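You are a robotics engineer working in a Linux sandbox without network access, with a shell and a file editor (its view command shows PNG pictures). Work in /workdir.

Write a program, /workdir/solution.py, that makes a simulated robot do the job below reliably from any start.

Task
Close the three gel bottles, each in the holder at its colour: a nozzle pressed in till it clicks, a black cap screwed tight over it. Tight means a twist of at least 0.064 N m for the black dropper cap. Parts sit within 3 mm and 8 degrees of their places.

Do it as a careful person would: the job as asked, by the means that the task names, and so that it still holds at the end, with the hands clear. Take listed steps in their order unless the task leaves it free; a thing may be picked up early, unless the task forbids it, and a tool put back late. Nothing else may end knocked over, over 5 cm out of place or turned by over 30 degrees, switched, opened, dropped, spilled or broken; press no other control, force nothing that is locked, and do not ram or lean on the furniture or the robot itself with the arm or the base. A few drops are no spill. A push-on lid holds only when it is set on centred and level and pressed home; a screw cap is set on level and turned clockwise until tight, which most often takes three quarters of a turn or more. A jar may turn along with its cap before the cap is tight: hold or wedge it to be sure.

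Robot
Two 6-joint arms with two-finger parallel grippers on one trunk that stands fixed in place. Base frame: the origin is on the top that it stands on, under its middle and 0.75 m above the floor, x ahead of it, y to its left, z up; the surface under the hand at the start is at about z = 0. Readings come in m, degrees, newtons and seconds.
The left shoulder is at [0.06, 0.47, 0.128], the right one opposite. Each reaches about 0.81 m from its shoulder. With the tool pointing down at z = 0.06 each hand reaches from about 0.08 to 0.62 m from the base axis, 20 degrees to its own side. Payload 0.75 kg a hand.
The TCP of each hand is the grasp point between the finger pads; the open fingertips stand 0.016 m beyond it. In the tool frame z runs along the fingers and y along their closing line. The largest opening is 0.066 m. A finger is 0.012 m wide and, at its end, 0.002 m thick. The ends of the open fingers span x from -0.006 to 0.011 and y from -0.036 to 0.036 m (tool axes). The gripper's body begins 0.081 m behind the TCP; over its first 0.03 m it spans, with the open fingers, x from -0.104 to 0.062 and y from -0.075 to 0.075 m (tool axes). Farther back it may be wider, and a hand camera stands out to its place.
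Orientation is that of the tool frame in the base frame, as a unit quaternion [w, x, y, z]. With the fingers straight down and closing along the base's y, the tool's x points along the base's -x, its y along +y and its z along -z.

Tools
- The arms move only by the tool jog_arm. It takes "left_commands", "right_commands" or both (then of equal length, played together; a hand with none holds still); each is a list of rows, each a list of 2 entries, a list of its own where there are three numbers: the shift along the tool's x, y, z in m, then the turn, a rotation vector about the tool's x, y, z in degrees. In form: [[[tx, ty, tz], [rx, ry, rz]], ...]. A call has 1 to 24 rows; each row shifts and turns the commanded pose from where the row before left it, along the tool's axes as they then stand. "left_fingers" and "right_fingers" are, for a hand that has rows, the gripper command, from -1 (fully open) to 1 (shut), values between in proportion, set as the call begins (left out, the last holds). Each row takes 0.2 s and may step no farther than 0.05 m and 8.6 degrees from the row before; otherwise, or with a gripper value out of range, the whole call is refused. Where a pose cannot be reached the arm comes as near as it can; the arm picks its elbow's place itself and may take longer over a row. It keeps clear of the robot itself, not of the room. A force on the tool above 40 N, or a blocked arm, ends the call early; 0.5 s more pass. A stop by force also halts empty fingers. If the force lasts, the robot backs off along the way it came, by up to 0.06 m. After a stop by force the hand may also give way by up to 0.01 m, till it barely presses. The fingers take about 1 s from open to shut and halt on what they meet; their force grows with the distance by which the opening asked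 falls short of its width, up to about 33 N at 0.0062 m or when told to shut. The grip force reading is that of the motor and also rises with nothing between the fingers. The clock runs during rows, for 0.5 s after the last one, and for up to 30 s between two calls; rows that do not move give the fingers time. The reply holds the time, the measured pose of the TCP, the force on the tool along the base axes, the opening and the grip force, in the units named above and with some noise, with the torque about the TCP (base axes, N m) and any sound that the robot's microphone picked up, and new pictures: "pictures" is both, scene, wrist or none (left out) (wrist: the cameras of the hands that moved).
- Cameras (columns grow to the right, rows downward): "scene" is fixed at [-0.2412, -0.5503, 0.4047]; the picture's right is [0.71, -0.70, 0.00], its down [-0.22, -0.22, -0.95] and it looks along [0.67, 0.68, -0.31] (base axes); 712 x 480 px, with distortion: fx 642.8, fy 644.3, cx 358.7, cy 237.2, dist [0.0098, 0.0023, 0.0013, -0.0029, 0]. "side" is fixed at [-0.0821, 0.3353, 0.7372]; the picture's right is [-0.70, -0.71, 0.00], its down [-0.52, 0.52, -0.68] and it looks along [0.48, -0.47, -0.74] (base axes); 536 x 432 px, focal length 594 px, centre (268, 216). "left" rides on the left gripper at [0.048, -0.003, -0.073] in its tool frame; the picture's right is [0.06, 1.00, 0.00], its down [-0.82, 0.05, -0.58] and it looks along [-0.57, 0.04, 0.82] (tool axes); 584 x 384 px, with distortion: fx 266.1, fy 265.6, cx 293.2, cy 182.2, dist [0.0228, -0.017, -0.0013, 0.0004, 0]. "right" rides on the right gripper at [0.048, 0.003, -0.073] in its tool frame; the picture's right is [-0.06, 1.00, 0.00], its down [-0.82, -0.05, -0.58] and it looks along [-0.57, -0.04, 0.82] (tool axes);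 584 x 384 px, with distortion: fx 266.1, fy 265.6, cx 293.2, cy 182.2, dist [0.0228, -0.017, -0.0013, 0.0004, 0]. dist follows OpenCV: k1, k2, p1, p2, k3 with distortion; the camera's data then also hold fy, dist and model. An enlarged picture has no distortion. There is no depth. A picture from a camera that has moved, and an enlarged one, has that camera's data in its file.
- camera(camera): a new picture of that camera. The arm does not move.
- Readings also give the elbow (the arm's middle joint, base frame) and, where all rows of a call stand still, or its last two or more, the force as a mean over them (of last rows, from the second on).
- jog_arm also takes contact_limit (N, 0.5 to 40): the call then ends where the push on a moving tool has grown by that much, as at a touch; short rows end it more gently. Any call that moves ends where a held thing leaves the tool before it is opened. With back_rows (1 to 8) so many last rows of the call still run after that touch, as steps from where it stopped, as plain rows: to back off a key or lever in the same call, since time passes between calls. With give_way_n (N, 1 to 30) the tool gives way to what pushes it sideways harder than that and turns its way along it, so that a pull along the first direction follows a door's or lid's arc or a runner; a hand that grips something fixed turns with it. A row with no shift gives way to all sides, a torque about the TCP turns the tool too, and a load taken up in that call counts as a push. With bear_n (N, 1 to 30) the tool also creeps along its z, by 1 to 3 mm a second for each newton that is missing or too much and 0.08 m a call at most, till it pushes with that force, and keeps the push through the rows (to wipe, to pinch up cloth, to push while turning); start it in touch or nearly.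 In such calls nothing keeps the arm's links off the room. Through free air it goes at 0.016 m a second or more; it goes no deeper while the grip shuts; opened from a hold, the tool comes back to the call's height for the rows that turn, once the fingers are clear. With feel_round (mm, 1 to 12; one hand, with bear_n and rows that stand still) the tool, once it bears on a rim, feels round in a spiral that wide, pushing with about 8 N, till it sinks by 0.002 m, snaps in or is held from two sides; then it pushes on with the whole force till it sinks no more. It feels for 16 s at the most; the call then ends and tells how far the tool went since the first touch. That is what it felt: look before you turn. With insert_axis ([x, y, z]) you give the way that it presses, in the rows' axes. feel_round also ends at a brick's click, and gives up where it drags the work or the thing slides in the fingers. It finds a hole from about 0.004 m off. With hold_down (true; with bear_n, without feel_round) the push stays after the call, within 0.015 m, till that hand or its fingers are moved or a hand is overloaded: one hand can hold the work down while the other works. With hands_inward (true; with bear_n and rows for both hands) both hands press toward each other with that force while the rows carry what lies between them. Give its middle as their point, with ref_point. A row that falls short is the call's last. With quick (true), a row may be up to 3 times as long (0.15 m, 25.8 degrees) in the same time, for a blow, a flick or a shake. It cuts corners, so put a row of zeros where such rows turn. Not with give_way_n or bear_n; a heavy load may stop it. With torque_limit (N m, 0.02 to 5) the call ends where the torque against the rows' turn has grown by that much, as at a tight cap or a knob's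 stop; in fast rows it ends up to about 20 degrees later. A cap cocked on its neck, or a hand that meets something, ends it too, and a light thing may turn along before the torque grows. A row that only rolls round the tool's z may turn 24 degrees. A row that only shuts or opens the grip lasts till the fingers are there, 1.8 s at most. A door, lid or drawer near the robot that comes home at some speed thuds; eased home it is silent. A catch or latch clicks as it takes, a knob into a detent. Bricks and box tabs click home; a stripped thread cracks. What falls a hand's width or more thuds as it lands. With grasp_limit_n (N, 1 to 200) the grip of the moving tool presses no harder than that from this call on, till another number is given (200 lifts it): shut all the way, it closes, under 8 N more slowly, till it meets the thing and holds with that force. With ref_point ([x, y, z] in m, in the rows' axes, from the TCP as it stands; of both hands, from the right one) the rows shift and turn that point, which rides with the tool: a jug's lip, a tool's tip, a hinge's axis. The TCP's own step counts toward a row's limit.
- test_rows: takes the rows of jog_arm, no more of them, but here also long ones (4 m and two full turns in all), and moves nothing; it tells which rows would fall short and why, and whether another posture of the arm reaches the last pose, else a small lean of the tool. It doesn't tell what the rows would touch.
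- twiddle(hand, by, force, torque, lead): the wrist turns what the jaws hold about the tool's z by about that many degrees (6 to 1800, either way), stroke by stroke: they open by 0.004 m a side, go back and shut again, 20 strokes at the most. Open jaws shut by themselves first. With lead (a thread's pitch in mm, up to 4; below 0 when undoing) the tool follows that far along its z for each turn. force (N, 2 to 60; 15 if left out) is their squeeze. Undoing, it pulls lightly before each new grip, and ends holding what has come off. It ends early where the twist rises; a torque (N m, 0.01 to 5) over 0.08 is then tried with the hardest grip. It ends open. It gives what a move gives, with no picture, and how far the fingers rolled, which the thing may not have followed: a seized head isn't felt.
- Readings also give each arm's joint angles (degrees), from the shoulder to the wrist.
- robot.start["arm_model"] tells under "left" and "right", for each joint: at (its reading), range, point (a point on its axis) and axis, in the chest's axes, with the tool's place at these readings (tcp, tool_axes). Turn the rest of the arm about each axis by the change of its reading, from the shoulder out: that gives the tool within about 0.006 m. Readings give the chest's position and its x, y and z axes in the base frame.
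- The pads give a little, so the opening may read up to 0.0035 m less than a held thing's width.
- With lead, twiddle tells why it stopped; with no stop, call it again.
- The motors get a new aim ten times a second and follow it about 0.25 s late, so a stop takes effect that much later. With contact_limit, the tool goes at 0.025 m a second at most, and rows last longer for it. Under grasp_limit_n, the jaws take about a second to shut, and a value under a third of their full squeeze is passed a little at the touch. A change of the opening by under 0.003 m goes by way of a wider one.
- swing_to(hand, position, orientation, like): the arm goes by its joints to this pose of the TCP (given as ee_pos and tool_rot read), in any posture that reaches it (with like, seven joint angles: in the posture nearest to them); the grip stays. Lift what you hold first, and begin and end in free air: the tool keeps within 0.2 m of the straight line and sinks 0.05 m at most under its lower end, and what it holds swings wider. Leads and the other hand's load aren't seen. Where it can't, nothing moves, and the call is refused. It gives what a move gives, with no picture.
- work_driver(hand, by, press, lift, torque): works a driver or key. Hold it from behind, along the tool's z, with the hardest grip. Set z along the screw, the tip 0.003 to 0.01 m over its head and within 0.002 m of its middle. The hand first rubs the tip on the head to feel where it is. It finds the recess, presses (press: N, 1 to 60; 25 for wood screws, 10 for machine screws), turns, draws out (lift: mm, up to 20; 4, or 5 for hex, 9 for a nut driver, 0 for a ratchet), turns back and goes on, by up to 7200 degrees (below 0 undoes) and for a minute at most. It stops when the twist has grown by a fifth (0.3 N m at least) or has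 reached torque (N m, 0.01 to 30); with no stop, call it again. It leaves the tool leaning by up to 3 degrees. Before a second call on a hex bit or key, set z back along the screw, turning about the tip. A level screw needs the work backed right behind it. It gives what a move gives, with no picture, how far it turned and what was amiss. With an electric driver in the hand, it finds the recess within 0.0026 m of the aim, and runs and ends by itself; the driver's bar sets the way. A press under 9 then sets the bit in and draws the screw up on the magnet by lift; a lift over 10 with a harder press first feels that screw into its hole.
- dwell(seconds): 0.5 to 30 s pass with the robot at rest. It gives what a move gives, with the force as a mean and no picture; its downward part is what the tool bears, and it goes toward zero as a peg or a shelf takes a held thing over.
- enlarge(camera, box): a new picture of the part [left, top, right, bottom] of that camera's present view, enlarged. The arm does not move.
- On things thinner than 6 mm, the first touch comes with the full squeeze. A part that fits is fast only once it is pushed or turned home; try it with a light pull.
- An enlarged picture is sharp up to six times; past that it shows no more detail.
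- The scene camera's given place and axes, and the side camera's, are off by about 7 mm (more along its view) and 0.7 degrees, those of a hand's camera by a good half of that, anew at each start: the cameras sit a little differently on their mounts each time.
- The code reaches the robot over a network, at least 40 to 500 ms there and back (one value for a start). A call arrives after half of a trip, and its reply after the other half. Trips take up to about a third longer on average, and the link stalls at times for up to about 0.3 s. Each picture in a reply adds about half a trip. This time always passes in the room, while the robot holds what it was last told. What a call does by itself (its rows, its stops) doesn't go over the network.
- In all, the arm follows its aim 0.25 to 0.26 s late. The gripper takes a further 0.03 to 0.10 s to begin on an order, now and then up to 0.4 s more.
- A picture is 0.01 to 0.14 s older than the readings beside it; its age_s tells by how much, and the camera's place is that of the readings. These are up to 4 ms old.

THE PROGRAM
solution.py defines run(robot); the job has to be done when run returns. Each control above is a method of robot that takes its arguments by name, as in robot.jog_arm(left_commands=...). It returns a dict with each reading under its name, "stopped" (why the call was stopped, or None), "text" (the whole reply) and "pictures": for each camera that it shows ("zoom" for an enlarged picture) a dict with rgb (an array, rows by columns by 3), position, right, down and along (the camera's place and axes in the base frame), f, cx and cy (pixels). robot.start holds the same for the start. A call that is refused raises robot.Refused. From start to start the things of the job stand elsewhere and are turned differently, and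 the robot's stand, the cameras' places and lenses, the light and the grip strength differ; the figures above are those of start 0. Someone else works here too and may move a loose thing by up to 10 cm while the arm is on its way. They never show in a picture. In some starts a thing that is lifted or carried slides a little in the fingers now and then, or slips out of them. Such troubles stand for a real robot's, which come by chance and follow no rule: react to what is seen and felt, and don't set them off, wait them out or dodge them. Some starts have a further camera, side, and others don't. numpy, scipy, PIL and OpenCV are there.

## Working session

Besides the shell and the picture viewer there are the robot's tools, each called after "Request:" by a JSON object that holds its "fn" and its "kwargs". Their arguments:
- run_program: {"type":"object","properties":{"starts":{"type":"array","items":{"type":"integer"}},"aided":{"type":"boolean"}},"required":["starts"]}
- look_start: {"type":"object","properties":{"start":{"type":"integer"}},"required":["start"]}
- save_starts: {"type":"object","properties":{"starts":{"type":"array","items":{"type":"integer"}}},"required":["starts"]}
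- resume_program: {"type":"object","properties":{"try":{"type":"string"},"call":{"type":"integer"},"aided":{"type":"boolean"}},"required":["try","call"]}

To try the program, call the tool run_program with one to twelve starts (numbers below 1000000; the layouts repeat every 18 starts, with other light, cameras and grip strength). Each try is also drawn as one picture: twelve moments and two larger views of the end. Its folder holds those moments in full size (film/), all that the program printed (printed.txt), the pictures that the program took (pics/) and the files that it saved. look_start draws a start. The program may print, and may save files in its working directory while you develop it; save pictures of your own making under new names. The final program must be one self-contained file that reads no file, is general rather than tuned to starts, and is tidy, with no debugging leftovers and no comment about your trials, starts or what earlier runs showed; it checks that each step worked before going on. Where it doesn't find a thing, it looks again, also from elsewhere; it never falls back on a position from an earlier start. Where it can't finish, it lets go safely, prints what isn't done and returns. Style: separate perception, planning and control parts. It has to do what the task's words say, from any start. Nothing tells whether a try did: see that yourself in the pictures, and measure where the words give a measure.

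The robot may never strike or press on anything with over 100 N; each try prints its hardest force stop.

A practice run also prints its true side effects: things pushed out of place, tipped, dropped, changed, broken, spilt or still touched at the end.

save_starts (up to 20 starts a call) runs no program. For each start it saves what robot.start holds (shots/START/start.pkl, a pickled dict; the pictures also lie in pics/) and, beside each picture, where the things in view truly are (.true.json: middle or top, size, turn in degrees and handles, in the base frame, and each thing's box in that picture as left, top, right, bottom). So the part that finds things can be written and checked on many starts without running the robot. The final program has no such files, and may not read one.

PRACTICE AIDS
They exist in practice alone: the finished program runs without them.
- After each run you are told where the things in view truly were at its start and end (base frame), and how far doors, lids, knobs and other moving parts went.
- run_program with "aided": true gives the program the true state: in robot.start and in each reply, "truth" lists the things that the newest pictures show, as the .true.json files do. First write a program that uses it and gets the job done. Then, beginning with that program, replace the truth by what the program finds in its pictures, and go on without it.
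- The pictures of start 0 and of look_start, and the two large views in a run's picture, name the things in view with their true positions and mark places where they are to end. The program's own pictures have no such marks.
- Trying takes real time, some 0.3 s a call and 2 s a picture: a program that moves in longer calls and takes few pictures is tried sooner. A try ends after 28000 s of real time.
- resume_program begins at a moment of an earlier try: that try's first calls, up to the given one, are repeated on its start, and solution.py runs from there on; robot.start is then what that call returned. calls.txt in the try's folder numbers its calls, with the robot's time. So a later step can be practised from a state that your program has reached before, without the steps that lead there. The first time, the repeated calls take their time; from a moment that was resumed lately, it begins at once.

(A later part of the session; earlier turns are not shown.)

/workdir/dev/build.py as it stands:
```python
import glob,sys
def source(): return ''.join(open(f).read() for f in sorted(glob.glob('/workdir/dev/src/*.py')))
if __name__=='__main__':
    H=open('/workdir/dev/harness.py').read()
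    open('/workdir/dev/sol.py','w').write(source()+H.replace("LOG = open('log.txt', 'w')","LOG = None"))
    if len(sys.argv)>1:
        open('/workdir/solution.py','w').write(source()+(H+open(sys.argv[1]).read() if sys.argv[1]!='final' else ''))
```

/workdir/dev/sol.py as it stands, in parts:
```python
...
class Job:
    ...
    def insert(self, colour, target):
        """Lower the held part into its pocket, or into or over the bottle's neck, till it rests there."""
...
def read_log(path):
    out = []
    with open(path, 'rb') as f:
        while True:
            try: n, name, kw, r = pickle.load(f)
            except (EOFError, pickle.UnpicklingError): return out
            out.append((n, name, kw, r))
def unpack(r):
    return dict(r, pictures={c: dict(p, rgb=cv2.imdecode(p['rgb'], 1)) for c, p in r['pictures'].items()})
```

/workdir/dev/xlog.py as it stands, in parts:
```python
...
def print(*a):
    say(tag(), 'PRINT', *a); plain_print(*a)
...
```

Request:
{"fn": "run_program", "kwargs": {"starts": [371,374,367,370,363,361], "aided": true}}

```text
start 371: the program crashed; ended at 116 s after 44 calls; force stops 0; side effects: none; picture: runs/015_start371/film.png
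truly, at the start (base frame, m): bottle holder middle [0.23, 0.023, 0.022], turned -10.0 degrees; green gel bottle middle [0.408, 0.096, 0.047], turned 115.0 degrees; red gel bottle middle [0.186, 0.161, 0.047], turned -173.0 degrees; blue gel bottle middle [0.295, 0.202, 0.047], turned 135.0 degrees; dropper nozzle middle [0.387, 0.046, 0.028], turned -90.0 degrees; dropper nozzle middle [0.387, -0.002, 0.028], turned -90.0 degrees; dropper nozzle middle [0.433, -0.054, 0.025], turned 118.0 degrees; black dropper cap middle [0.113, -0.091, 0.022], turned 55.0 degrees; black dropper cap middle [0.279, -0.181, 0.031], turned 87.0 degrees; black dropper cap middle [0.347, -0.137, 0.031], turned -11.0 degrees; grey project board middle [0.307, -0.003, 0.011], turned -90.0 degrees; leaflet middle [0.584, 0.027, 0.133], turned -90.0 degrees
truly, at the end (base frame, m): bottle holder middle [0.23, 0.023, 0.022], turned -10.0 degrees; green gel bottle middle [0.408, 0.096, 0.047], turned 115.0 degrees; red gel bottle middle [0.186, 0.161, 0.047], turned -173.0 degrees; blue gel bottle middle [0.295, 0.202, 0.047], turned 135.0 degrees; dropper nozzle middle [0.387, 0.046, 0.028], turned -90.0 degrees; dropper nozzle middle [0.387, -0.002, 0.028], turned -90.0 degrees; dropper nozzle middle [0.433, -0.054, 0.025], turned 118.0 degrees; black dropper cap middle [0.113, -0.091, 0.022], turned 55.0 degrees; black dropper cap middle [0.279, -0.181, 0.031], turned 87.0 degrees; black dropper cap middle [0.347, -0.137, 0.031], turned -11.0 degrees; grey project board middle [0.307, -0.003, 0.011], turned -90.0 degrees; blue painting t-shirt middle [0.322, -0.677, 0.044]; leaflet middle [0.584, 0.027, 0.133], turned -90.0 degrees
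Traceback (most recent call last):
  File "solution.py", line 2200, in run
    else: plain_run(robot)
          ~~~~~~~~~^^^^^^^
  File "solution.py", line 2079, in run
    job.survey()
    ~~~~~~~~~~^^
  File "solution.py", line 1830, in survey
    self.scene = Calibration(self.models, views).solve()
                 ~~~~~~~~~~~~~~~~~~~~~~~~~~~~~~~~~~~~~^^
  File "solution.py", line 2147, in wrapped
    if after: after(out, keep, *a, **k)
              ~~~~~^^^^^^^^^^^^^^^^^^^^
  File "solution.py", line 2157, in <lambda>
    spy(Calibration, 'solve', lambda out, keep, c: say(tag(), 'calibration', bool(out), round(c.agreement(), 2) if 'board' in c.places else None, [(m.errors / DEG).round(1) for m in c.models.values()], 'leaflet', out and out.leaflet is not None))
                                                   ~~~^^^^^^^^^^^^^^^^^^^^^^^^^^^^^^^^^^^^^^^^^^^^^^^^^^^^^^^^^^^^^^^^^^^^^^^^^^^^^^^^^^^^^^^^^^^^^^^^^^^^^^^^^^^^^^^^^^^^^^^^^^^^^^^^^^^^^^^^^^^^^^^^^^^^^^^^^^^^^^^^^^^^^^^^^^^^^^^^^^^^^^^^^^^^^^^
  File "solution.py", line 2094, in say
    print(*a, file=LOG, flush=True)
    ~~~~~^^^^^^^^^^^^^^^^^^^^^^^^^^
TypeError: print() got an unexpected keyword argument 'file'

During handling of the above exception, another exception occurred:

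Traceback (most recent call last):
  File "solution.py", line 2202, in run
    say(traceback.format_exc()); plain_print(traceback.format_exc()[-400:])
    ~~~^^^^^^^^^^^^^^^^^^^^^^^^
  File "solution.py", line 2094, in say
    print(*a, file=LOG, flush=True)
    ~~~~~^^^^^^^^^^^^^^^^^^^^^^^^^^
TypeError: print() got an unexpected keyword argument 'file'

start 374: the program crashed; ended at 123 s after 43 calls; force stops 0; side effects: none; picture: runs/015_start374/film.png
truly, at the start (base frame, m): bottle holder middle [0.19, -0.079, 0.022], turned -151.0 degrees; green gel bottle middle [0.345, 0.044, 0.047], turned -109.0 degrees; red gel bottle middle [0.21, 0.074, 0.047], turned 7.0 degrees; blue gel bottle middle [0.248, 0.173, 0.047], turned 80.0 degrees; dropper nozzle middle [0.376, -0.038, 0.025], turned 138.0 degrees; dropper nozzle middle [0.331, -0.063, 0.028], turned -86.0 degrees; dropper nozzle middle [0.36, -0.095, 0.025], turned 79.0 degrees; black dropper cap middle [0.251, -0.203, 0.031], turned 37.0 degrees; black dropper cap middle [0.293, -0.266, 0.031], turned -92.0 degrees; black dropper cap middle [0.354, -0.246, 0.031], turned -68.0 degrees; leaflet middle [0.525, -0.038, 0.133], turned -92.0 degrees; grey project board middle [0.251, -0.069, 0.011], turned -86.0 degrees
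truly, at the end (base frame, m): bottle holder middle [0.19, -0.079, 0.022], turned -151.0 degrees; green gel bottle middle [0.345, 0.044, 0.047], turned -109.0 degrees; red gel bottle middle [0.21, 0.074, 0.047], turned 7.0 degrees; blue gel bottle middle [0.248, 0.173, 0.047], turned 80.0 degrees; dropper nozzle middle [0.376, -0.038, 0.025], turned 138.0 degrees; dropper nozzle middle [0.331, -0.063, 0.028], turned -86.0 degrees; dropper nozzle middle [0.36, -0.095, 0.025], turned 79.0 degrees; black dropper cap middle [0.251, -0.203, 0.031], turned 37.0 degrees; black dropper cap middle [0.293, -0.266, 0.031], turned -92.0 degrees; black dropper cap middle [0.354, -0.246, 0.031], turned -68.0 degrees; grey project board middle [0.251, -0.069, 0.011], turned -86.0 degrees; leaflet middle [0.525, -0.038, 0.133], turned -92.0 degrees; blue painting t-shirt middle [0.272, -0.727, 0.044]
Traceback (most recent call last):
  File "solution.py", line 2200, in run
    else: plain_run(robot)
          ~~~~~~~~~^^^^^^^
  File "solution.py", line 2079, in run
    job.survey()
    ~~~~~~~~~~^^
  File "solution.py", line 1830, in survey
    self.scene = Calibration(self.models, views).solve()
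                 ~~~~~~~~~~~~~~~~~~~~~~~~~~~~~~~~~~~~~^^
  File "solution.py", line 2147, in wrapped
    if after: after(out, keep, *a, **k)
              ~~~~~^^^^^^^^^^^^^^^^^^^^
  File "solution.py", line 2157, in <lambda>
    spy(Calibration, 'solve', lambda out, keep, c: say(tag(), 'calibration', bool(out), round(c.agreement(), 2) if 'board' in c.places else None, [(m.errors / DEG).round(1) for m in c.models.values()], 'leaflet', out and out.leaflet is not None))
                                                   ~~~^^^^^^^^^^^^^^^^^^^^^^^^^^^^^^^^^^^^^^^^^^^^^^^^^^^^^^^^^^^^^^^^^^^^^^^^^^^^^^^^^^^^^^^^^^^^^^^^^^^^^^^^^^^^^^^^^^^^^^^^^^^^^^^^^^^^^^^^^^^^^^^^^^^^^^^^^^^^^^^^^^^^^^^^^^^^^^^^^^^^^^^^^^^^^^^
  File "solution.py", line 2094, in say
    print(*a, file=LOG, flush=True)
    ~~~~~^^^^^^^^^^^^^^^^^^^^^^^^^^
TypeError: print() got an unexpected keyword argument 'file'

During handling of the above exception, another exception occurred:

Traceback (most recent call last):
  File "solution.py", line 2202, in run
    say(traceback.format_exc()); plain_print(traceback.format_exc()[-400:])
    ~~~^^^^^^^^^^^^^^^^^^^^^^^^
  File "solution.py", line 2094, in say
    print(*a, file=LOG, flush=True)
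    ~~~~~^^^^^^^^^^^^^^^^^^^^^^^^^^
TypeError: print() got an unexpected keyword argument 'file'

start 367: the program crashed; ended at 111 s after 43 calls; force stops 0; side effects: none; picture: runs/015_start367/film.png
truly, at the start (base frame, m): bottle holder middle [0.267, 0.128, 0.022], turned -93.0 degrees; green gel bottle middle [0.438, 0.243, 0.047], turned -172.0 degrees; red gel bottle middle [0.248, 0.318, 0.047], turned 81.0 degrees; blue gel bottle middle [0.482, 0.423, 0.017], turned -167.0 degrees; dropper nozzle middle [0.444, 0.14, 0.025], turned -101.0 degrees; dropper nozzle middle [0.468, 0.098, 0.007], turned -80.0 degrees; dropper nozzle middle [0.438, 0.066, 0.025], turned 118.0 degrees; black dropper cap middle [0.276, -0.019, 0.031], turned -179.0 degrees; black dropper cap middle [0.331, -0.08, 0.031], turned -96.0 degrees; black dropper cap middle [0.436, -0.048, 0.031], turned -47.0 degrees; grey project board middle [0.316, 0.125, 0.011], turned -93.0 degrees; leaflet middle [0.581, 0.111, 0.133], turned -89.0 degrees
truly, at the end (base frame, m): bottle holder middle [0.267, 0.128, 0.022], turned -93.0 degrees; green gel bottle middle [0.438, 0.243, 0.047], turned -172.0 degrees; red gel bottle middle [0.248, 0.318, 0.047], turned 81.0 degrees; blue gel bottle middle [0.482, 0.423, 0.017], turned -167.0 degrees; dropper nozzle middle [0.444, 0.14, 0.025], turned -101.0 degrees; dropper nozzle middle [0.468, 0.098, 0.007], turned -80.0 degrees; dropper nozzle middle [0.438, 0.066, 0.025], turned 118.0 degrees; black dropper cap middle [0.276, -0.019, 0.031], turned -179.0 degrees; black dropper cap middle [0.331, -0.08, 0.031], turned -96.0 degrees; black dropper cap middle [0.436, -0.048, 0.031], turned -47.0 degrees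; grey project board middle [0.316, 0.125, 0.011], turned -93.0 degrees; blue painting t-shirt middle [0.322, -0.577, 0.044]; leaflet middle [0.581, 0.111, 0.133], turned -89.0 degrees
Traceback (most recent call last):
  File "solution.py", line 2200, in run
    else: plain_run(robot)
          ~~~~~~~~~^^^^^^^
  File "solution.py", line 2079, in run
    job.survey()
    ~~~~~~~~~~^^
  File "solution.py", line 1830, in survey
    self.scene = Calibration(self.models, views).solve()
                 ~~~~~~~~~~~~~~~~~~~~~~~~~~~~~~~~~~~~~^^
  File "solution.py", line 2147, in wrapped
    if after: after(out, keep, *a, **k)
              ~~~~~^^^^^^^^^^^^^^^^^^^^
  File "solution.py", line 2157, in <lambda>
    spy(Calibration, 'solve', lambda out, keep, c: say(tag(), 'calibration', bool(out), round(c.agreement(), 2) if 'board' in c.places else None, [(m.errors / DEG).round(1) for m in c.models.values()], 'leaflet', out and out.leaflet is not None))
                                                   ~~~^^^^^^^^^^^^^^^^^^^^^^^^^^^^^^^^^^^^^^^^^^^^^^^^^^^^^^^^^^^^^^^^^^^^^^^^^^^^^^^^^^^^^^^^^^^^^^^^^^^^^^^^^^^^^^^^^^^^^^^^^^^^^^^^^^^^^^^^^^^^^^^^^^^^^^^^^^^^^^^^^^^^^^^^^^^^^^^^^^^^^^^^^^^^^^^
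  File "solution.py", line 2094, in say
    print(*a, file=LOG, flush=True)
    ~~~~~^^^^^^^^^^^^^^^^^^^^^^^^^^
TypeError: print() got an unexpected keyword argument 'file'

During handling of the above exception, another exception occurred:

Traceback (most recent call last):
  File "solution.py", line 2202, in run
    say(traceback.format_exc()); plain_print(traceback.format_exc()[-400:])
    ~~~^^^^^^^^^^^^^^^^^^^^^^^^
  File "solution.py", line 2094, in say
    print(*a, file=LOG, flush=True)
    ~~~~~^^^^^^^^^^^^^^^^^^^^^^^^^^
TypeError: print() got an unexpected keyword argument 'file'

start 370: the program crashed; ended at 116 s after 43 calls; force stops 0; side effects: none; picture: runs/015_start370/film.png
truly, at the start (base frame, m): bottle holder middle [0.18, -0.009, 0.022], turned 6.0 degrees; green gel bottle middle [0.343, 0.185, 0.047], turned -39.0 degrees; red gel bottle middle [0.209, 0.183, 0.047], turned -9.0 degrees; blue gel bottle middle [0.271, 0.241, 0.047], turned 89.0 degrees; dropper nozzle middle [0.355, 0.126, 0.025], turned -72.0 degrees; dropper nozzle middle [0.302, 0.023, 0.025], turned -140.0 degrees; dropper nozzle middle [0.322, -0.024, 0.025], turned 30.0 degrees; black dropper cap middle [0.15, -0.115, 0.031], turned -46.0 degrees; black dropper cap middle [0.251, -0.229, 0.012], turned 1.0 degrees; black dropper cap middle [0.37, -0.108, 0.031], turned -2.0 degrees; leaflet middle [0.5, 0.125, 0.133], turned -91.0 degrees; grey project board middle [0.251, 0.053, 0.011], turned -89.0 degrees
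truly, at the end (base frame, m): bottle holder middle [0.18, -0.009, 0.022], turned 6.0 degrees; green gel bottle middle [0.343, 0.185, 0.047], turned -39.0 degrees; red gel bottle middle [0.209, 0.183, 0.047], turned -9.0 degrees; blue gel bottle middle [0.271, 0.241, 0.047], turned 89.0 degrees; dropper nozzle middle [0.355, 0.126, 0.025], turned -72.0 degrees; dropper nozzle middle [0.302, 0.023, 0.025], turned -140.0 degrees; dropper nozzle middle [0.322, -0.024, 0.025], turned 30.0 degrees; black dropper cap middle [0.15, -0.115, 0.031], turned -46.0 degrees; black dropper cap middle [0.251, -0.229, 0.012], turned 1.0 degrees; black dropper cap middle [0.37, -0.108, 0.031], turned -2.0 degrees; grey project board middle [0.251, 0.053, 0.011], turned -89.0 degrees; leaflet middle [0.5, 0.125, 0.133], turned -91.0 degrees; blue painting t-shirt middle [0.272, -0.627, 0.044]
Traceback (most recent call last):
  File "solution.py", line 2200, in run
    else: plain_run(robot)
          ~~~~~~~~~^^^^^^^
  File "solution.py", line 2079, in run
    job.survey()
    ~~~~~~~~~~^^
  File "solution.py", line 1830, in survey
    self.scene = Calibration(self.models, views).solve()
                 ~~~~~~~~~~~~~~~~~~~~~~~~~~~~~~~~~~~~~^^
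  File "solution.py", line 2147, in wrapped
    if after: after(out, keep, *a, **k)
              ~~~~~^^^^^^^^^^^^^^^^^^^^
  File "solution.py", line 2157, in <lambda>
    spy(Calibration, 'solve', lambda out, keep, c: say(tag(), 'calibration', bool(out), round(c.agreement(), 2) if 'board' in c.places else None, [(m.errors / DEG).round(1) for m in c.models.values()], 'leaflet', out and out.leaflet is not None))
                                                   ~~~^^^^^^^^^^^^^^^^^^^^^^^^^^^^^^^^^^^^^^^^^^^^^^^^^^^^^^^^^^^^^^^^^^^^^^^^^^^^^^^^^^^^^^^^^^^^^^^^^^^^^^^^^^^^^^^^^^^^^^^^^^^^^^^^^^^^^^^^^^^^^^^^^^^^^^^^^^^^^^^^^^^^^^^^^^^^^^^^^^^^^^^^^^^^^^^
  File "solution.py", line 2094, in say
    print(*a, file=LOG, flush=True)
    ~~~~~^^^^^^^^^^^^^^^^^^^^^^^^^^
TypeError: print() got an unexpected keyword argument 'file'

During handling of the above exception, another exception occurred:

Traceback (most recent call last):
  File "solution.py", line 2202, in run
    say(traceback.format_exc()); plain_print(traceback.format_exc()[-400:])
    ~~~^^^^^^^^^^^^^^^^^^^^^^^^
  File "solution.py", line 2094, in say
    print(*a, file=LOG, flush=True)
    ~~~~~^^^^^^^^^^^^^^^^^^^^^^^^^^
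TypeError: print() got an unexpected keyword argument 'file'

start 363: the program crashed; ended at 110 s after 43 calls; force stops 0; side effects: none; picture: runs/015_start363/film.png
truly, at the start (base frame, m): bottle holder middle [0.188, -0.002, 0.022], turned 35.0 degrees; green gel bottle middle [0.307, 0.141, 0.047], turned 86.0 degrees; red gel bottle middle [0.133, 0.152, 0.047], turned 91.0 degrees; blue gel bottle middle [0.236, 0.321, 0.038], turned 167.0 degrees; dropper nozzle middle [0.377, 0.043, 0.025], turned 81.0 degrees; dropper nozzle middle [0.377, -0.005, 0.016], turned -85.0 degrees; dropper nozzle middle [0.339, -0.07, 0.028], turned -86.0 degrees; black dropper cap middle [0.148, -0.172, 0.031], turned 145.0 degrees; black dropper cap middle [0.234, -0.303, 0.012], turned 179.0 degrees; black dropper cap middle [0.325, -0.142, 0.031], turned 44.0 degrees; leaflet middle [0.52, 0.018, 0.133], turned -90.0 degrees; grey project board middle [0.256, -0.028, 0.011], turned -86.0 degrees
truly, at the end (base frame, m): bottle holder middle [0.188, -0.002, 0.022], turned 35.0 degrees; green gel bottle middle [0.307, 0.141, 0.047], turned 86.0 degrees; red gel bottle middle [0.133, 0.152, 0.047], turned 91.0 degrees; blue gel bottle middle [0.236, 0.321, 0.038], turned 167.0 degrees; dropper nozzle middle [0.377, 0.043, 0.025], turned 81.0 degrees; dropper nozzle middle [0.377, -0.005, 0.016], turned -85.0 degrees; dropper nozzle middle [0.339, -0.07, 0.028], turned -86.0 degrees; black dropper cap middle [0.148, -0.172, 0.031], turned 145.0 degrees; black dropper cap middle [0.234, -0.303, 0.012], turned 179.0 degrees; black dropper cap middle [0.325, -0.142, 0.031], turned 44.0 degrees; grey project board middle [0.256, -0.028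, 0.011], turned -86.0 degrees; leaflet middle [0.52, 0.018, 0.133], turned -90.0 degrees; blue painting t-shirt middle [0.272, -0.677, 0.044]
Traceback (most recent call last):
  File "solution.py", line 2200, in run
    else: plain_run(robot)
          ~~~~~~~~~^^^^^^^
  File "solution.py", line 2079, in run
    job.survey()
    ~~~~~~~~~~^^
  File "solution.py", line 1830, in survey
    self.scene = Calibration(self.models, views).solve()
                 ~~~~~~~~~~~~~~~~~~~~~~~~~~~~~~~~~~~~~^^
  File "solution.py", line 2147, in wrapped
    if after: after(out, keep, *a, **k)
              ~~~~~^^^^^^^^^^^^^^^^^^^^
  File "solution.py", line 2157, in <lambda>
    spy(Calibration, 'solve', lambda out, keep, c: say(tag(), 'calibration', bool(out), round(c.agreement(), 2) if 'board' in c.places else None, [(m.errors / DEG).round(1) for m in c.models.values()], 'leaflet', out and out.leaflet is not None))
                                                   ~~~^^^^^^^^^^^^^^^^^^^^^^^^^^^^^^^^^^^^^^^^^^^^^^^^^^^^^^^^^^^^^^^^^^^^^^^^^^^^^^^^^^^^^^^^^^^^^^^^^^^^^^^^^^^^^^^^^^^^^^^^^^^^^^^^^^^^^^^^^^^^^^^^^^^^^^^^^^^^^^^^^^^^^^^^^^^^^^^^^^^^^^^^^^^^^^^
  File "solution.py", line 2094, in say
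    print(*a, file=LOG, flush=True)
    ~~~~~^^^^^^^^^^^^^^^^^^^^^^^^^^
TypeError: print() got an unexpected keyword argument 'file'

During handling of the above exception, another exception occurred:

Traceback (most recent call last):
  File "solution.py", line 2202, in run
    say(traceback.format_exc()); plain_print(traceback.format_exc()[-400:])
    ~~~^^^^^^^^^^^^^^^^^^^^^^^^
  File "solution.py", line 2094, in say
    print(*a, file=LOG, flush=True)
    ~~~~~^^^^^^^^^^^^^^^^^^^^^^^^^^
TypeError: print() got an unexpected keyword argument 'file'

start 361: the program crashed; ended at 107 s after 43 calls; force stops 0; side effects: none; picture: runs/015_start361/film.png
truly, at the start (base frame, m): bottle holder middle [0.261, 0.025, 0.022], turned -92.0 degrees; green gel bottle middle [0.345, 0.22, 0.047], turned 177.0 degrees; red gel bottle middle [0.193, 0.114, 0.047], turned 43.0 degrees; blue gel bottle middle [0.289, 0.339, 0.017], turned 20.0 degrees; dropper nozzle middle [0.415, 0.079, 0.025], turned 68.0 degrees; dropper nozzle middle [0.339, 0.04, 0.025], turned -75.0 degrees; dropper nozzle middle [0.444, -0.041, 0.016], turned 73.0 degrees; black dropper cap middle [0.153, -0.045, 0.012], turned 108.0 degrees; black dropper cap middle [0.282, -0.153, 0.031], turned 39.0 degrees; black dropper cap middle [0.393, -0.116, 0.031], turned -115.0 degrees; grey project board middle [0.31, 0.023, 0.011], turned -92.0 degrees; leaflet middle [0.581, -0.014, 0.133], turned -90.0 degrees
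truly, at the end (base frame, m): bottle holder middle [0.261, 0.025, 0.022], turned -92.0 degrees; green gel bottle middle [0.345, 0.22, 0.047], turned 177.0 degrees; red gel bottle middle [0.193, 0.114, 0.047], turned 43.0 degrees; blue gel bottle middle [0.289, 0.339, 0.017], turned 20.0 degrees; dropper nozzle middle [0.415, 0.079, 0.025], turned 68.0 degrees; dropper nozzle middle [0.339, 0.04, 0.025], turned -75.0 degrees; dropper nozzle middle [0.444, -0.041, 0.016], turned 73.0 degrees; black dropper cap middle [0.153, -0.045, 0.012], turned 108.0 degrees; black dropper cap middle [0.282, -0.153, 0.031], turned 39.0 degrees; black dropper cap middle [0.393, -0.116, 0.031], turned -115.0 degrees; grey project board middle [0.31, 0.023, 0.011], turned -92.0 degrees; leaflet middle [0.581, -0.014, 0.133], turned -90.0 degrees; blue painting t-shirt middle [0.322, -0.627, 0.044]
Traceback (most recent call last):
  File "solution.py", line 2200, in run
    else: plain_run(robot)
          ~~~~~~~~~^^^^^^^
  File "solution.py", line 2079, in run
    job.survey()
    ~~~~~~~~~~^^
  File "solution.py", line 1830, in survey
    self.scene = Calibration(self.models, views).solve()
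                 ~~~~~~~~~~~~~~~~~~~~~~~~~~~~~~~~~~~~~^^
  File "solution.py", line 2147, in wrapped
    if after: after(out, keep, *a, **k)
              ~~~~~^^^^^^^^^^^^^^^^^^^^
  File "solution.py", line 2157, in <lambda>
    spy(Calibration, 'solve', lambda out, keep, c: say(tag(), 'calibration', bool(out), round(c.agreement(), 2) if 'board' in c.places else None, [(m.errors / DEG).round(1) for m in c.models.values()], 'leaflet', out and out.leaflet is not None))
                                                   ~~~^^^^^^^^^^^^^^^^^^^^^^^^^^^^^^^^^^^^^^^^^^^^^^^^^^^^^^^^^^^^^^^^^^^^^^^^^^^^^^^^^^^^^^^^^^^^^^^^^^^^^^^^^^^^^^^^^^^^^^^^^^^^^^^^^^^^^^^^^^^^^^^^^^^^^^^^^^^^^^^^^^^^^^^^^^^^^^^^^^^^^^^^^^^^^^^
  File "solution.py", line 2094, in say
    print(*a, file=LOG, flush=True)
    ~~~~~^^^^^^^^^^^^^^^^^^^^^^^^^^
TypeError: print() got an unexpected keyword argument 'file'

During handling of the above exception, another exception occurred:

Traceback (most recent call last):
  File "solution.py", line 2202, in run
    say(traceback.format_exc()); plain_print(traceback.format_exc()[-400:])
    ~~~^^^^^^^^^^^^^^^^^^^^^^^^
  File "solution.py", line 2094, in say
    print(*a, file=LOG, flush=True)
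    ~~~~~^^^^^^^^^^^^^^^^^^^^^^^^^^
TypeError: print() got an unexpected keyword argument 'file'
```

```bash
cd /workdir; sed -i 's/    print(\*a, file=LOG, flush=True)/    __import__("builtins").print(*a, file=LOG, flush=True)/' dev/harness.py; python3 dev/build.py dev/xlog.py; python3 -m pyflakes solution.py 2>&1 | head; cat > dev/replay.py <<'E'
"""Run solution.py offline against a logged try, as far as the log goes."""
import sys,os,runpy,pickle; sys.path.insert(0,'/workdir/dev')
from sol import read_log,unpack
L=read_log(sys.argv[1]+'/log.pkl'); os.makedirs('/tmp/rp',exist_ok=True); os.chdir('/tmp/rp')
class End(BaseException): pass
class Robot:
    Refused=type('Refused',(Exception,),{}); start=unpack(L[0][3]); i=0
    def __getattr__(self,name):
        def call(**kw):
            self.i+=1
            if self.i>=len(L): raise End
            r=L[self.i][3]; return unpack(r) if r.get('pictures') else r
        return call
try: runpy.run_path('/workdir/solution.py')['run'](Robot())
except End: print('log ended')
E
OMP_NUM_THREADS=1 python3 dev/replay.py runs/015_start371; cat /tmp/rp/log.txt
```

```text
python3.13: No module named pyflakes
log ended
  44    116 calibration True 0.7 [array([-0.1,  0.4, -0.7,  0.2,  0.2,  2.6,  0. , -0.1, -0.1]), array([ 0.6,  0.2, -0.5, -1.8, -0.5, -0.9, -0.1,  0.2, -0.1])] leaflet True
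  44    116   holder True [-0. -0.  0.  0.  0. -0.] 0.76
  44    116 review 20 red bottle [189. 161.  39.] lean 0 sc 0.89; green bottle [410.  96.  39.] lean 0 sc 0.78; blue bottle [298. 202.  39.] lean 0 sc 0.82; cap [ 350. -138.   26.] lean 0 sc 0.98; cap [ 282. -181.   26.] lean 0 sc 0.95; cap [115. -92.  17.] lean 0 sc 0.92; nozzle [389.  45.  25.] lean 0 sc 0.82; nozzle [389.  -3.  25.] lean 0 sc 0.75; nozzle [436. -55.  22.] lean 0 sc 0.69 cpu 29
checkpoint 44 call 44 clock 116.3 cpu 30
  44    116 PICK red bottle [189. 161.  39.] lean 0 sc 0.89 left slant 0 cost 0.2 last
```

Request:
{"fn": "run_program", "kwargs": {"starts": [371,367,370], "aided": true}}

```text
start 371: the program ran to its end; ended at 774 s after 345 calls; force stops 8, the hardest at 58 N; side effects: dropper nozzle0 is still touched; picture: runs/016_start371/film.png
truly, at the start (base frame, m): bottle holder middle [0.23, 0.023, 0.022], turned -10.0 degrees; green gel bottle middle [0.408, 0.096, 0.047], turned 115.0 degrees; red gel bottle middle [0.186, 0.161, 0.047], turned -173.0 degrees; blue gel bottle middle [0.295, 0.202, 0.047], turned 135.0 degrees; dropper nozzle middle [0.387, 0.046, 0.028], turned -90.0 degrees; dropper nozzle middle [0.387, -0.002, 0.028], turned -90.0 degrees; dropper nozzle middle [0.433, -0.054, 0.025], turned 118.0 degrees; black dropper cap middle [0.113, -0.091, 0.022], turned 55.0 degrees; black dropper cap middle [0.279, -0.181, 0.031], turned 87.0 degrees; black dropper cap middle [0.347, -0.137, 0.031], turned -11.0 degrees; grey project board middle [0.307, -0.003, 0.011], turned -90.0 degrees; leaflet middle [0.584, 0.027, 0.133], turned -90.0 degrees
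truly, at the end (base frame, m): bottle holder middle [0.23, 0.023, 0.022], turned -10.0 degrees; green gel bottle middle [0.229, 0.114, 0.026], turned 167.0 degrees; red gel bottle middle [0.23, 0.028, 0.053], turned 170.0 degrees; blue gel bottle middle [0.289, 0.113, 0.026], turned 168.0 degrees; dropper nozzle middle [0.219, 0.117, 0.059], turned -106.0 degrees; dropper nozzle middle [0.23, 0.028, 0.098], turned 125.0 degrees; dropper nozzle middle [0.433, -0.054, 0.025], turned 118.0 degrees; black dropper cap middle [0.113, -0.091, 0.022], turned 55.0 degrees; black dropper cap middle [0.279, -0.181, 0.031], turned 87.0 degrees; black dropper cap middle [0.347, -0.138, 0.031], turned -11.0 degrees; grey project board middle [0.307, -0.003, 0.011], turned -90.0 degrees; blue painting t-shirt middle [0.322, -0.677, 0.044]; leaflet middle [0.584, 0.027, 0.133], turned -90.0 degrees
Looking again: the holder is not where it was.
Looking again: the holder is not where it was.
Looking again: the holder is not where it was.
Looking again: the left arm stopped: stopped in row 7 (left hand): the force on the tool passed its limit at 54 N (the readings are from after the stop); the commanded pose is now the measured one.
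Looking again: the left arm stopped: stopped in row 6 (left hand): the force on the tool passed its limit at 58 N (the readings are from after the stop); the commanded pose is now the measured one.
Looking again: the left arm stopped: stopped in row 6 (left hand): the force on the tool passed its limit at 53 N (the readings are from after the stop); the commanded pose is now the measured one.
Looking again: the left arm stopped: stopped in row 7 (left hand): the force on the tool passed its limit at 58 N (the readings are from after the stop); the commanded pose is now the measured one.
Looking again: the left arm stopped: stopped in row 6 (left hand): the force on the tool passed its limit at 40 N (the readings are from after the stop); the commanded pose is now the measured one.
Looking again: the left arm stopped: stopped in row 7 (left hand): the force on the tool passed its limit at 40 N (the readings are from after the stop); the commanded pose is now the measured one.
Looking again: the left arm stopped: stopped in row 7 (left hand): the force on the tool passed its limit at 48 N (the readings are from after the stop); the commanded pose is now the measured one.
Giving up: the left arm stopped: stopped in row 7 (left hand): the force on the tool passed its limit at 40 N (the readings are from after the stop); the commanded pose is now the measured one.
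Not done: the red bottle has no cap; the green bottle has no nozzle; the green bottle has no cap; the blue bottle has no nozzle; the blue bottle has no cap.

start 367: the program ran to its end; ended at 1766 s after 843 calls; force stops 0; side effects: none; picture: runs/016_start367/film.png
truly, at the start (base frame, m): bottle holder middle [0.267, 0.128, 0.022], turned -93.0 degrees; green gel bottle middle [0.438, 0.243, 0.047], turned -172.0 degrees; red gel bottle middle [0.248, 0.318, 0.047], turned 81.0 degrees; blue gel bottle middle [0.482, 0.423, 0.017], turned -167.0 degrees; dropper nozzle middle [0.444, 0.14, 0.025], turned -101.0 degrees; dropper nozzle middle [0.468, 0.098, 0.007], turned -80.0 degrees; dropper nozzle middle [0.438, 0.066, 0.025], turned 118.0 degrees; black dropper cap middle [0.276, -0.019, 0.031], turned -179.0 degrees; black dropper cap middle [0.331, -0.08, 0.031], turned -96.0 degrees; black dropper cap middle [0.436, -0.048, 0.031], turned -47.0 degrees; grey project board middle [0.316, 0.125, 0.011], turned -93.0 degrees; leaflet middle [0.581, 0.111, 0.133], turned -89.0 degrees
truly, at the end (base frame, m): bottle holder middle [0.268, 0.128, 0.022], turned -93.0 degrees; green gel bottle middle [0.275, 0.19, 0.053], turned 87.0 degrees; red gel bottle middle [0.272, 0.127, 0.053], turned -5.0 degrees; blue gel bottle middle [0.269, 0.066, 0.053], turned 175.0 degrees; dropper nozzle middle [0.272, 0.127, 0.098], turned -113.0 degrees; dropper nozzle middle [0.275, 0.283, 0.016], turned 89.0 degrees; dropper nozzle middle [0.269, 0.066, 0.098], turned 100.0 degrees; black dropper cap middle [0.269, 0.066, 0.099], turned 177.0 degrees; black dropper cap middle [0.272, 0.127, 0.099], turned -48.0 degrees; black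 dropper cap middle [0.436, -0.048, 0.031], turned -47.0 degrees; blue painting t-shirt middle [0.322, -0.577, 0.044]; grey project board middle [0.316, 0.125, 0.011], turned -93.0 degrees
Looking again: the nozzle is not firmly between the fingers.
Looking again: the nozzle is not firmly between the fingers.
Looking again: the nozzle is not firmly between the fingers.
Looking again: the nozzle is not firmly between the fingers.
Looking again: the nozzle is not where it was.
Looking again: a nozzle is missing.
Looking again: the nozzle is not firmly between the fingers.
Looking again: the nozzle is not firmly between the fingers.
Looking again: the nozzle is not firmly between the fingers.
Looking again: the nozzle is not where it was.
Not done: the green bottle has no nozzle; the green bottle has no cap.

start 370: the program ran to its end; ended at 1559 s after 770 calls; force stops 0; side effects: none; picture: runs/016_start370/film.png
truly, at the start (base frame, m): bottle holder middle [0.18, -0.009, 0.022], turned 6.0 degrees; green gel bottle middle [0.343, 0.185, 0.047], turned -39.0 degrees; red gel bottle middle [0.209, 0.183, 0.047], turned -9.0 degrees; blue gel bottle middle [0.271, 0.241, 0.047], turned 89.0 degrees; dropper nozzle middle [0.355, 0.126, 0.025], turned -72.0 degrees; dropper nozzle middle [0.302, 0.023, 0.025], turned -140.0 degrees; dropper nozzle middle [0.322, -0.024, 0.025], turned 30.0 degrees; black dropper cap middle [0.15, -0.115, 0.031], turned -46.0 degrees; black dropper cap middle [0.251, -0.229, 0.012], turned 1.0 degrees; black dropper cap middle [0.37, -0.108, 0.031], turned -2.0 degrees; leaflet middle [0.5, 0.125, 0.133], turned -91.0 degrees; grey project board middle [0.251, 0.053, 0.011], turned -89.0 degrees
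truly, at the end (base frame, m): bottle holder middle [0.178, -0.012, 0.022], turned 5.0 degrees; green gel bottle middle [0.225, 0.101, 0.026], turned 173.0 degrees; red gel bottle middle [0.178, -0.008, 0.053], turned 5.0 degrees; blue gel bottle middle [0.239, -0.003, 0.053], turned -176.0 degrees; dropper nozzle middle [0.158, 0.082, 0.025], turned -163.0 degrees; dropper nozzle middle [0.239, -0.002, 0.098], turned 152.0 degrees; dropper nozzle middle [0.178, -0.009, 0.099], turned 5.0 degrees; black dropper cap middle [0.178, -0.008, 0.099], turned -35.0 degrees; black dropper cap middle [0.251, -0.229, 0.012], turned 1.0 degrees; black dropper cap middle [0.239, -0.003, 0.099], turned -1.0 degrees; blue painting t-shirt middle [0.272, -0.627, 0.044]; leaflet middle [0.5, 0.125, 0.133], turned -91.0 degrees; grey project board middle [0.251, 0.052, 0.011], turned -89.0 degrees
Looking again: the holder is not where it was.
Looking again: the holder is not where it was.
Looking again: the holder is not where it was.
Looking again: the holder is not where it was.
Looking again: the holder is not where it was.
Looking again: the holder is not where it was.
Looking again: the holder is not where it was.
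Looking again: the holder is not where it was.
Looking again: the holder is not where it was.
Looking again: the holder is not where it was.
Not done: the green bottle has no nozzle; the green bottle has no cap.
```

```bash
cd /workdir; grep -v checkpoint runs/016_start371/log.txt | cut -c1-190 | head -110
```

```text
  44    116 calibration True 0.68 [array([-0.1,  0.4, -0.6,  0.2,  0.2,  2.6,  0.1, -0.1, -0.2]), array([ 0.6,  0.3, -0.5, -1.8, -0.5, -1. , -0.1,  0.1, -0.1])] leaflet True
  44    116   holder True [-0. -0.  0.  0.  0. -0.] 0.76
  44    116 review 20 red bottle [189. 161.  39.] lean 0 sc 0.89; green bottle [410.  96.  39.] lean 0 sc 0.78; blue bottle [298. 202.  39.] lean 0 sc 0.82; cap [ 350. -138.   26.] lean 0 sc
  44    116 PICK red bottle [189. 161.  39.] lean 0 sc 0.89 left slant 0 cost 0.2 last
  46    147   confirm red bottle 1 [ 0.4 -1.7 -0.   0.   0.  -2.5] 0.90
  51    156   trim [-0.3  1.1 -0.1] -> [-0.4  0.2  0.1] calls 3
  52    157   shut  op 33.1 F [-2.0, 3.2, -0.5] 
  54    160   in_hand [-0.3 -0.4 -0.   0.6  0.1 -0.2] 0.79 foot [ 2.1 -0.6 55.7] op 33.1
  56    165   in_hand [ 0.4  0.3 -0.7 -0.2 -0.2 -0.2] 0.75 foot [ 2.4 -0.2 55. ] op 33.1
  56    165   holder True [-0.4 -0.7  0.   0.   0.  -0. ] 0.90
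  64    179   trim [-3.1  0.2  0.3] -> [ 0.7 -0.5  0.4] calls 7
  65    181   lower 7.9 foot [ 0.8  0.  19. ] lean 0.6 op 33.1 F [-2.0, 3.8, 2.1] 
  66    182   press 3.5 foot [-0.2 -0.2 17.5] lean 0.3 op 33.1 F [0.3, -4.2, 2.8] 
  68    185   press 3 foot [-0.4 -0.1  1.1] lean 0.3 op 33.1 F [0.6, -2.1, 7.5] 
  72    191 DONE red 1
  72    191 PICK blue bottle [298. 202.  39.] lean 0 sc 0.82 left slant 0 cost 0.2 last
  74    196   confirm blue bottle 1 [ 0.2 -0.7 -0.   0.   0.  -3.2] 0.89
  78    203   trim [ 0.7 -0.4 -0.2] -> [ 0.5 -0.  -0.3] calls 2
  79    204   shut  op 33.5 F [-0.6, 0.9, 0.7] 
  81    207   in_hand [-0.2 -0.2  0.8  0.2 -0.3  0.1] 0.91 foot [ 2.5 -0.1 56.1] op 33.5
  83    212   in_hand [-0.1  0.  -0.  -0.  -0.   0. ] 0.81 foot [ 2.4 -0.  56.1] op 33.5
  83    212   holder True [0.5 0.5 0.  0.  0.  0.4] 0.90
  89    223   trim [-1.5 -0.2 -0.8] -> [0.3 0.  1. ] calls 5
  90    224   lower 8.5 foot [-0.2  0.9 18.9] lean 0.4 op 33.5 F [-2.7, 5.2, 1.2] 
  91    226   press 3.5 foot [ 0.4  0.6 15.4] lean 0.3 op 33.5 F [4.7, -6.6, 3.9] 
  93    229   press 3 foot [0.  0.3 0.4] lean 0.3 op 33.5 F [-1.5, 2.3, 6.0] 
  94    230   press 3 foot [0.  0.3 0.4] lean 0.3 op 33.5 F [-1.0, 2.1, 7.1] 
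  98    236 DONE blue 1
  98    236 PICK green bottle [410.  96.  39.] lean 0 sc 0.78 left slant 0 cost 0.3 last
 100    241   confirm green bottle 1 [-0.1 -1.  -0.1  0.   0.   3.5] 0.78
 103    246   trim [ 0.6 -0.9  0.4] -> [ 0.1 -0.6  0.2] calls 1
 104    247   shut  op 33.5 F [6.7, -6.1, 4.0] 
 106    250   in_hand [-1.4  0.1  1.9  0.1  0.3  0.4] 0.78 foot [ 1.5 -0.1 57.6] op 33.5
 109    258   in_hand [-0.1  0.4 -1.2 -0.1 -0.4 -0.1] 0.79 foot [ 1.8  0.1 56.6] op 33.5
 109    258   holder True [ 0.5 -0.2  0.   0.   0.  -0.4] 0.92
 112    263   trim [ 0.6  1.  -0.9] -> [0.1 0.1 1.1] calls 2
 113    265   lower 8.6 foot [-0.3  0.4 20.3] lean 0.5 op 33.5 F [-1.4, 3.2, -0.2] 
 114    266   press 3.5 foot [-0.5  1.  18.7] lean 0.5 op 33.5 F [1.1, -2.6, 4.8] 
 117    270   in_hand [-0.2 -0.1 -0.  -0.   0.  -0.2] 0.80 foot [ 1.7  0.2 56.6] op 33.5
 117    270   holder True [-0.3  0.1  0.   0.   0.   0. ] 0.92
 120    276   trim [ 0.5 -0.5  1. ] -> [0.4 0.2 0.6] calls 2
 121    277   lower 8.1 foot [-0.2  0.5 18.9] lean 0.6 op 33.5 F [0.1, 0.2, 2.4] 
 122    279   press 3.5 foot [ 0.1  0.9 15.9] lean 0.9 op 33.5 F [2.0, -3.5, 1.9] 
 124    282   press 3 foot [ 0.4 -0.2  0.8] lean 0.2 op 33.5 F [0.4, -2.4, 10.4] 
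 128    287 DONE green 1
 128    287 PICK nozzle [389.  -3.  25.] lean 0 sc 0.75 left slant 0 cost 3.5 last
 130    294   confirm nozzle 1 [-0.4  0.6  0.   0.   0.   0. ] 0.76
 136    305   trim [-1.1  1.4 -0.5] -> [ 0.   0.3 -0.1] calls 4
 137    306   shut  op 12.6 F [8.5, -10.8, 0.4] 
 139    309   in_hand [ 0.1 -0.3 -0.2 -0.1  1.3  0. ] 0.89 foot [ 3.4  0.1 29.8] op 12.6
 141    316   in_hand [-0.6 -0.3 -0.4  0.2 -1.3 -0. ] 0.73 foot [ 3.1  0.1 29.6] op 12.6
 141    316   stack True [-0.7  1.1 -0.   0.   0.  -0.8] vs pocket [-0.7  1.1]
 145    323   trim [-1.6  0.6 -0.7] -> [-0.5  0.1 -0.9] calls 2
 146    324   lower 6.6 foot [ 0.1 -0.7  8.4] lean 0.5 op 12.6 F [-4.1, 6.9, 2.0] 
 147    326   press 3.5 foot [ 0.1 -0.7  7.6] lean 0.6 op 12.6 F [-0.2, 1.5, 5.2] 
 150    330   in_hand [ 0.1  0.1 -1.1 -0.1 -0.9  0. ] 0.76 foot [ 3.2  0.1 28.7] op 12.6
 150    330   stack False [0. 0. 0. 0. 0. 0.] vs pocket [-0.7  1.1]
 150    330 PRINT Looking again: the holder is not where it was.
 150    330 RECOVER [ 0.31 -0.01  0.16] nozzle
 160    355   holder True [-0.7  1.   0.   0.   0.  -0.1] 0.86
 160    355   confirm cap 3 [-0.3  0.4  0.1  0.   0.   0. ] 0.96
 160    355   confirm cap 2 [ 0.  -0.2  0.1  0.   0.  -0. ] 0.96
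 160    355   confirm nozzle 2 [ 0.  -0.4  0.1  0.   0.   0. ] 0.85
 160    355   confirm nozzle 2 [-0.8  0.5  0.   0.   0.   0. ] 0.64
 160    355 review 4 cap [ 350. -138.   26.] lean 0 sc 0.98; cap [ 282. -181.   26.] lean 0 sc 0.95; cap [115. -92.  17.] lean 0 sc 0.92; nozzle [389.  46.  25.] lean 0 sc 0.80; nozzle [436.
 160    355 LET GO
 163    366   press 2.5 foot [239.9 118.6  11.2] lean 0.1 op 12.6 F [-0.5, 1.7, 7.9] 
 167    372 PICK nozzle [240. 119.  22.] lean 0 sc 0.75 left slant 0 cost 0.0 last
 169    375   confirm nozzle 1 [ 0.3 -0.1  0.   0.   0.  -0. ] 0.78
 174    384   trim [ 1.1 -0.5  0.3] -> [ 0.  -0.5 -0. ] calls 3
 175    385   shut  op 12.6 F [-0.8, 0.6, -0.4] 
 177    388   in_hand [ 0.4 -0.  -1.8  0.   0.  -0. ] 0.83 foot [ 3.3  0.1 28.6] op 12.6
 179    393   in_hand [ 0.1 -0.1  0.1  0.2  0.2 -0. ] 0.81 foot [ 3.3 -0.  28.6] op 12.6
 179    393   stack True [-0.2 -0.  -0.   0.   0.  -0.1] vs pocket [-0.2 -0. ]
 184    402   trim [-1.  -0.1  1. ] -> [-0.2  0.5  0.3] calls 3
 185    403   lower 7.8 foot [0.1 0.  8.1] lean 0.7 op 12.6 F [-2.4, 8.3, 2.8] 
 186    404   press 3.5 foot [-0.1 -0.3  6.7] lean 0.7 op 12.6 F [0.2, -4.1, 10.6] 
 187    406   press 3 foot [-0.1 -0.3  6.6] lean 0.7 op 12.6 F [-0.7, -1.5, 7.8] 
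 188    407   press 9 foot [-0.2  0.1  5.4] lean 0.7 op 12.6 F [0.6, -2.0, 14.4] 
 189    409   !! left None snap
 189    409   press 13 foot [-0.3  0.5  1.6] lean 1.1 op 12.6 F [1.0, -1.7, 16.2] snap
 193    415 DONE red 2
 193    415 PICK nozzle [389.  46.  25.] lean 0 sc 0.80 left slant 0 cost 1.3 last
 195    421   confirm nozzle 1 [-0.6 -0.5  0.   0.   0.   0. ] 0.83
 200    429   trim [ 0.7  0.1 -0.8] -> [-0.4 -0.   0. ] calls 3
 201    430   shut  op 12.4 F [7.4, -9.5, 0.9] 
 203    433   in_hand [ 0.7  0.1 -0.   0.1  1.2 -0. ] 0.79 foot [ 2.8  0.  30.2] op 12.4
 205    437   in_hand [-0.1  0.  -0.6  0.2 -0.9 -0. ] 0.76 foot [ 2.8 -0.  29.8] op 12.4
 205    437   stack False [0. 0. 0. 0. 0. 0.] vs pocket [-0.7  1.1]
 205    437 PRINT Looking again: the holder is not where it was.
 205    437 RECOVER [ 0.31 -0.    0.16] nozzle
 215    460   holder True [ 0.  -0.1  0.   0.   0.   0.2] 0.74
 215    460   confirm cap 2 [-0.5  0.6  0.1  0.   0.   0. ] 0.97
 215    460   confirm cap 2 [-0.7 -0.4  0.   0.   0.   0. ] 0.81
 215    460   confirm nozzle 2 GONE
 215    460 review 4 cap [ 350. -138.   26.] lean 0 sc 0.98; cap [ 282. -181.   26.] lean 0 sc 0.95; cap [115. -92.  17.] lean 0 sc 0.92 cpu 51
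 215    460 LET GO
 218    471   press 2.5 foot [220.5 120.6  10.8] lean 0.2 op 12.4 F [-0.2, 1.4, 8.9] 
 222    477 PICK nozzle [221. 121.  22.] lean 0 sc 0.80 left slant 0 cost 0.0 last
 224    480   confirm nozzle 1 [ 0.6 -0.6  0.   0.   0.  -0. ] 0.81
 231    492   trim [-0.1  1.7 -0.6] -> [ 0.1  0.7 -0.1] calls 5
 232    494   shut  op 12.5 F [-0.9, 1.5, 0.8] 
 234    497   in_hand [ 1.1  0.  -1.7 -0.1  0.5 -0. ] 0.80 foot [ 3.   0.1 28.4] op 12.5
 236    501   in_hand [ 0.2 -0.1 -0.4 -0.  -0.   0. ] 0.81 foot [ 3.2  0.  27.9] op 12.5
 236    501   stack True [ 0.  -0.1 -0.   0.   0.  -0.7] vs pocket [ 0.  -0.1]
 244    515   trim [ 0.9  0.  -0.2] -> [ 0.1 -0.5  0.5] calls 6
 245    517   lower 8.0 foot [-0.2 -1.2  9.7] lean 0.6 op 12.5 F [0.6, -1.2, 6.4] 
 246    518   press 3.5 foot [-0.2 -0.4  8.4] lean 0.7 op 12.5 F [1.0, -2.3, 8.7] 
 249    523   in_hand [-0.2  0.3  0.   0.  -0.6  0. ] 0.80 foot [ 3.  -0.  27.9] op 12.5
 249    523   stack False [0. 0. 0. 0. 0. 0.] vs pocket [ 0.  -0.1]
```

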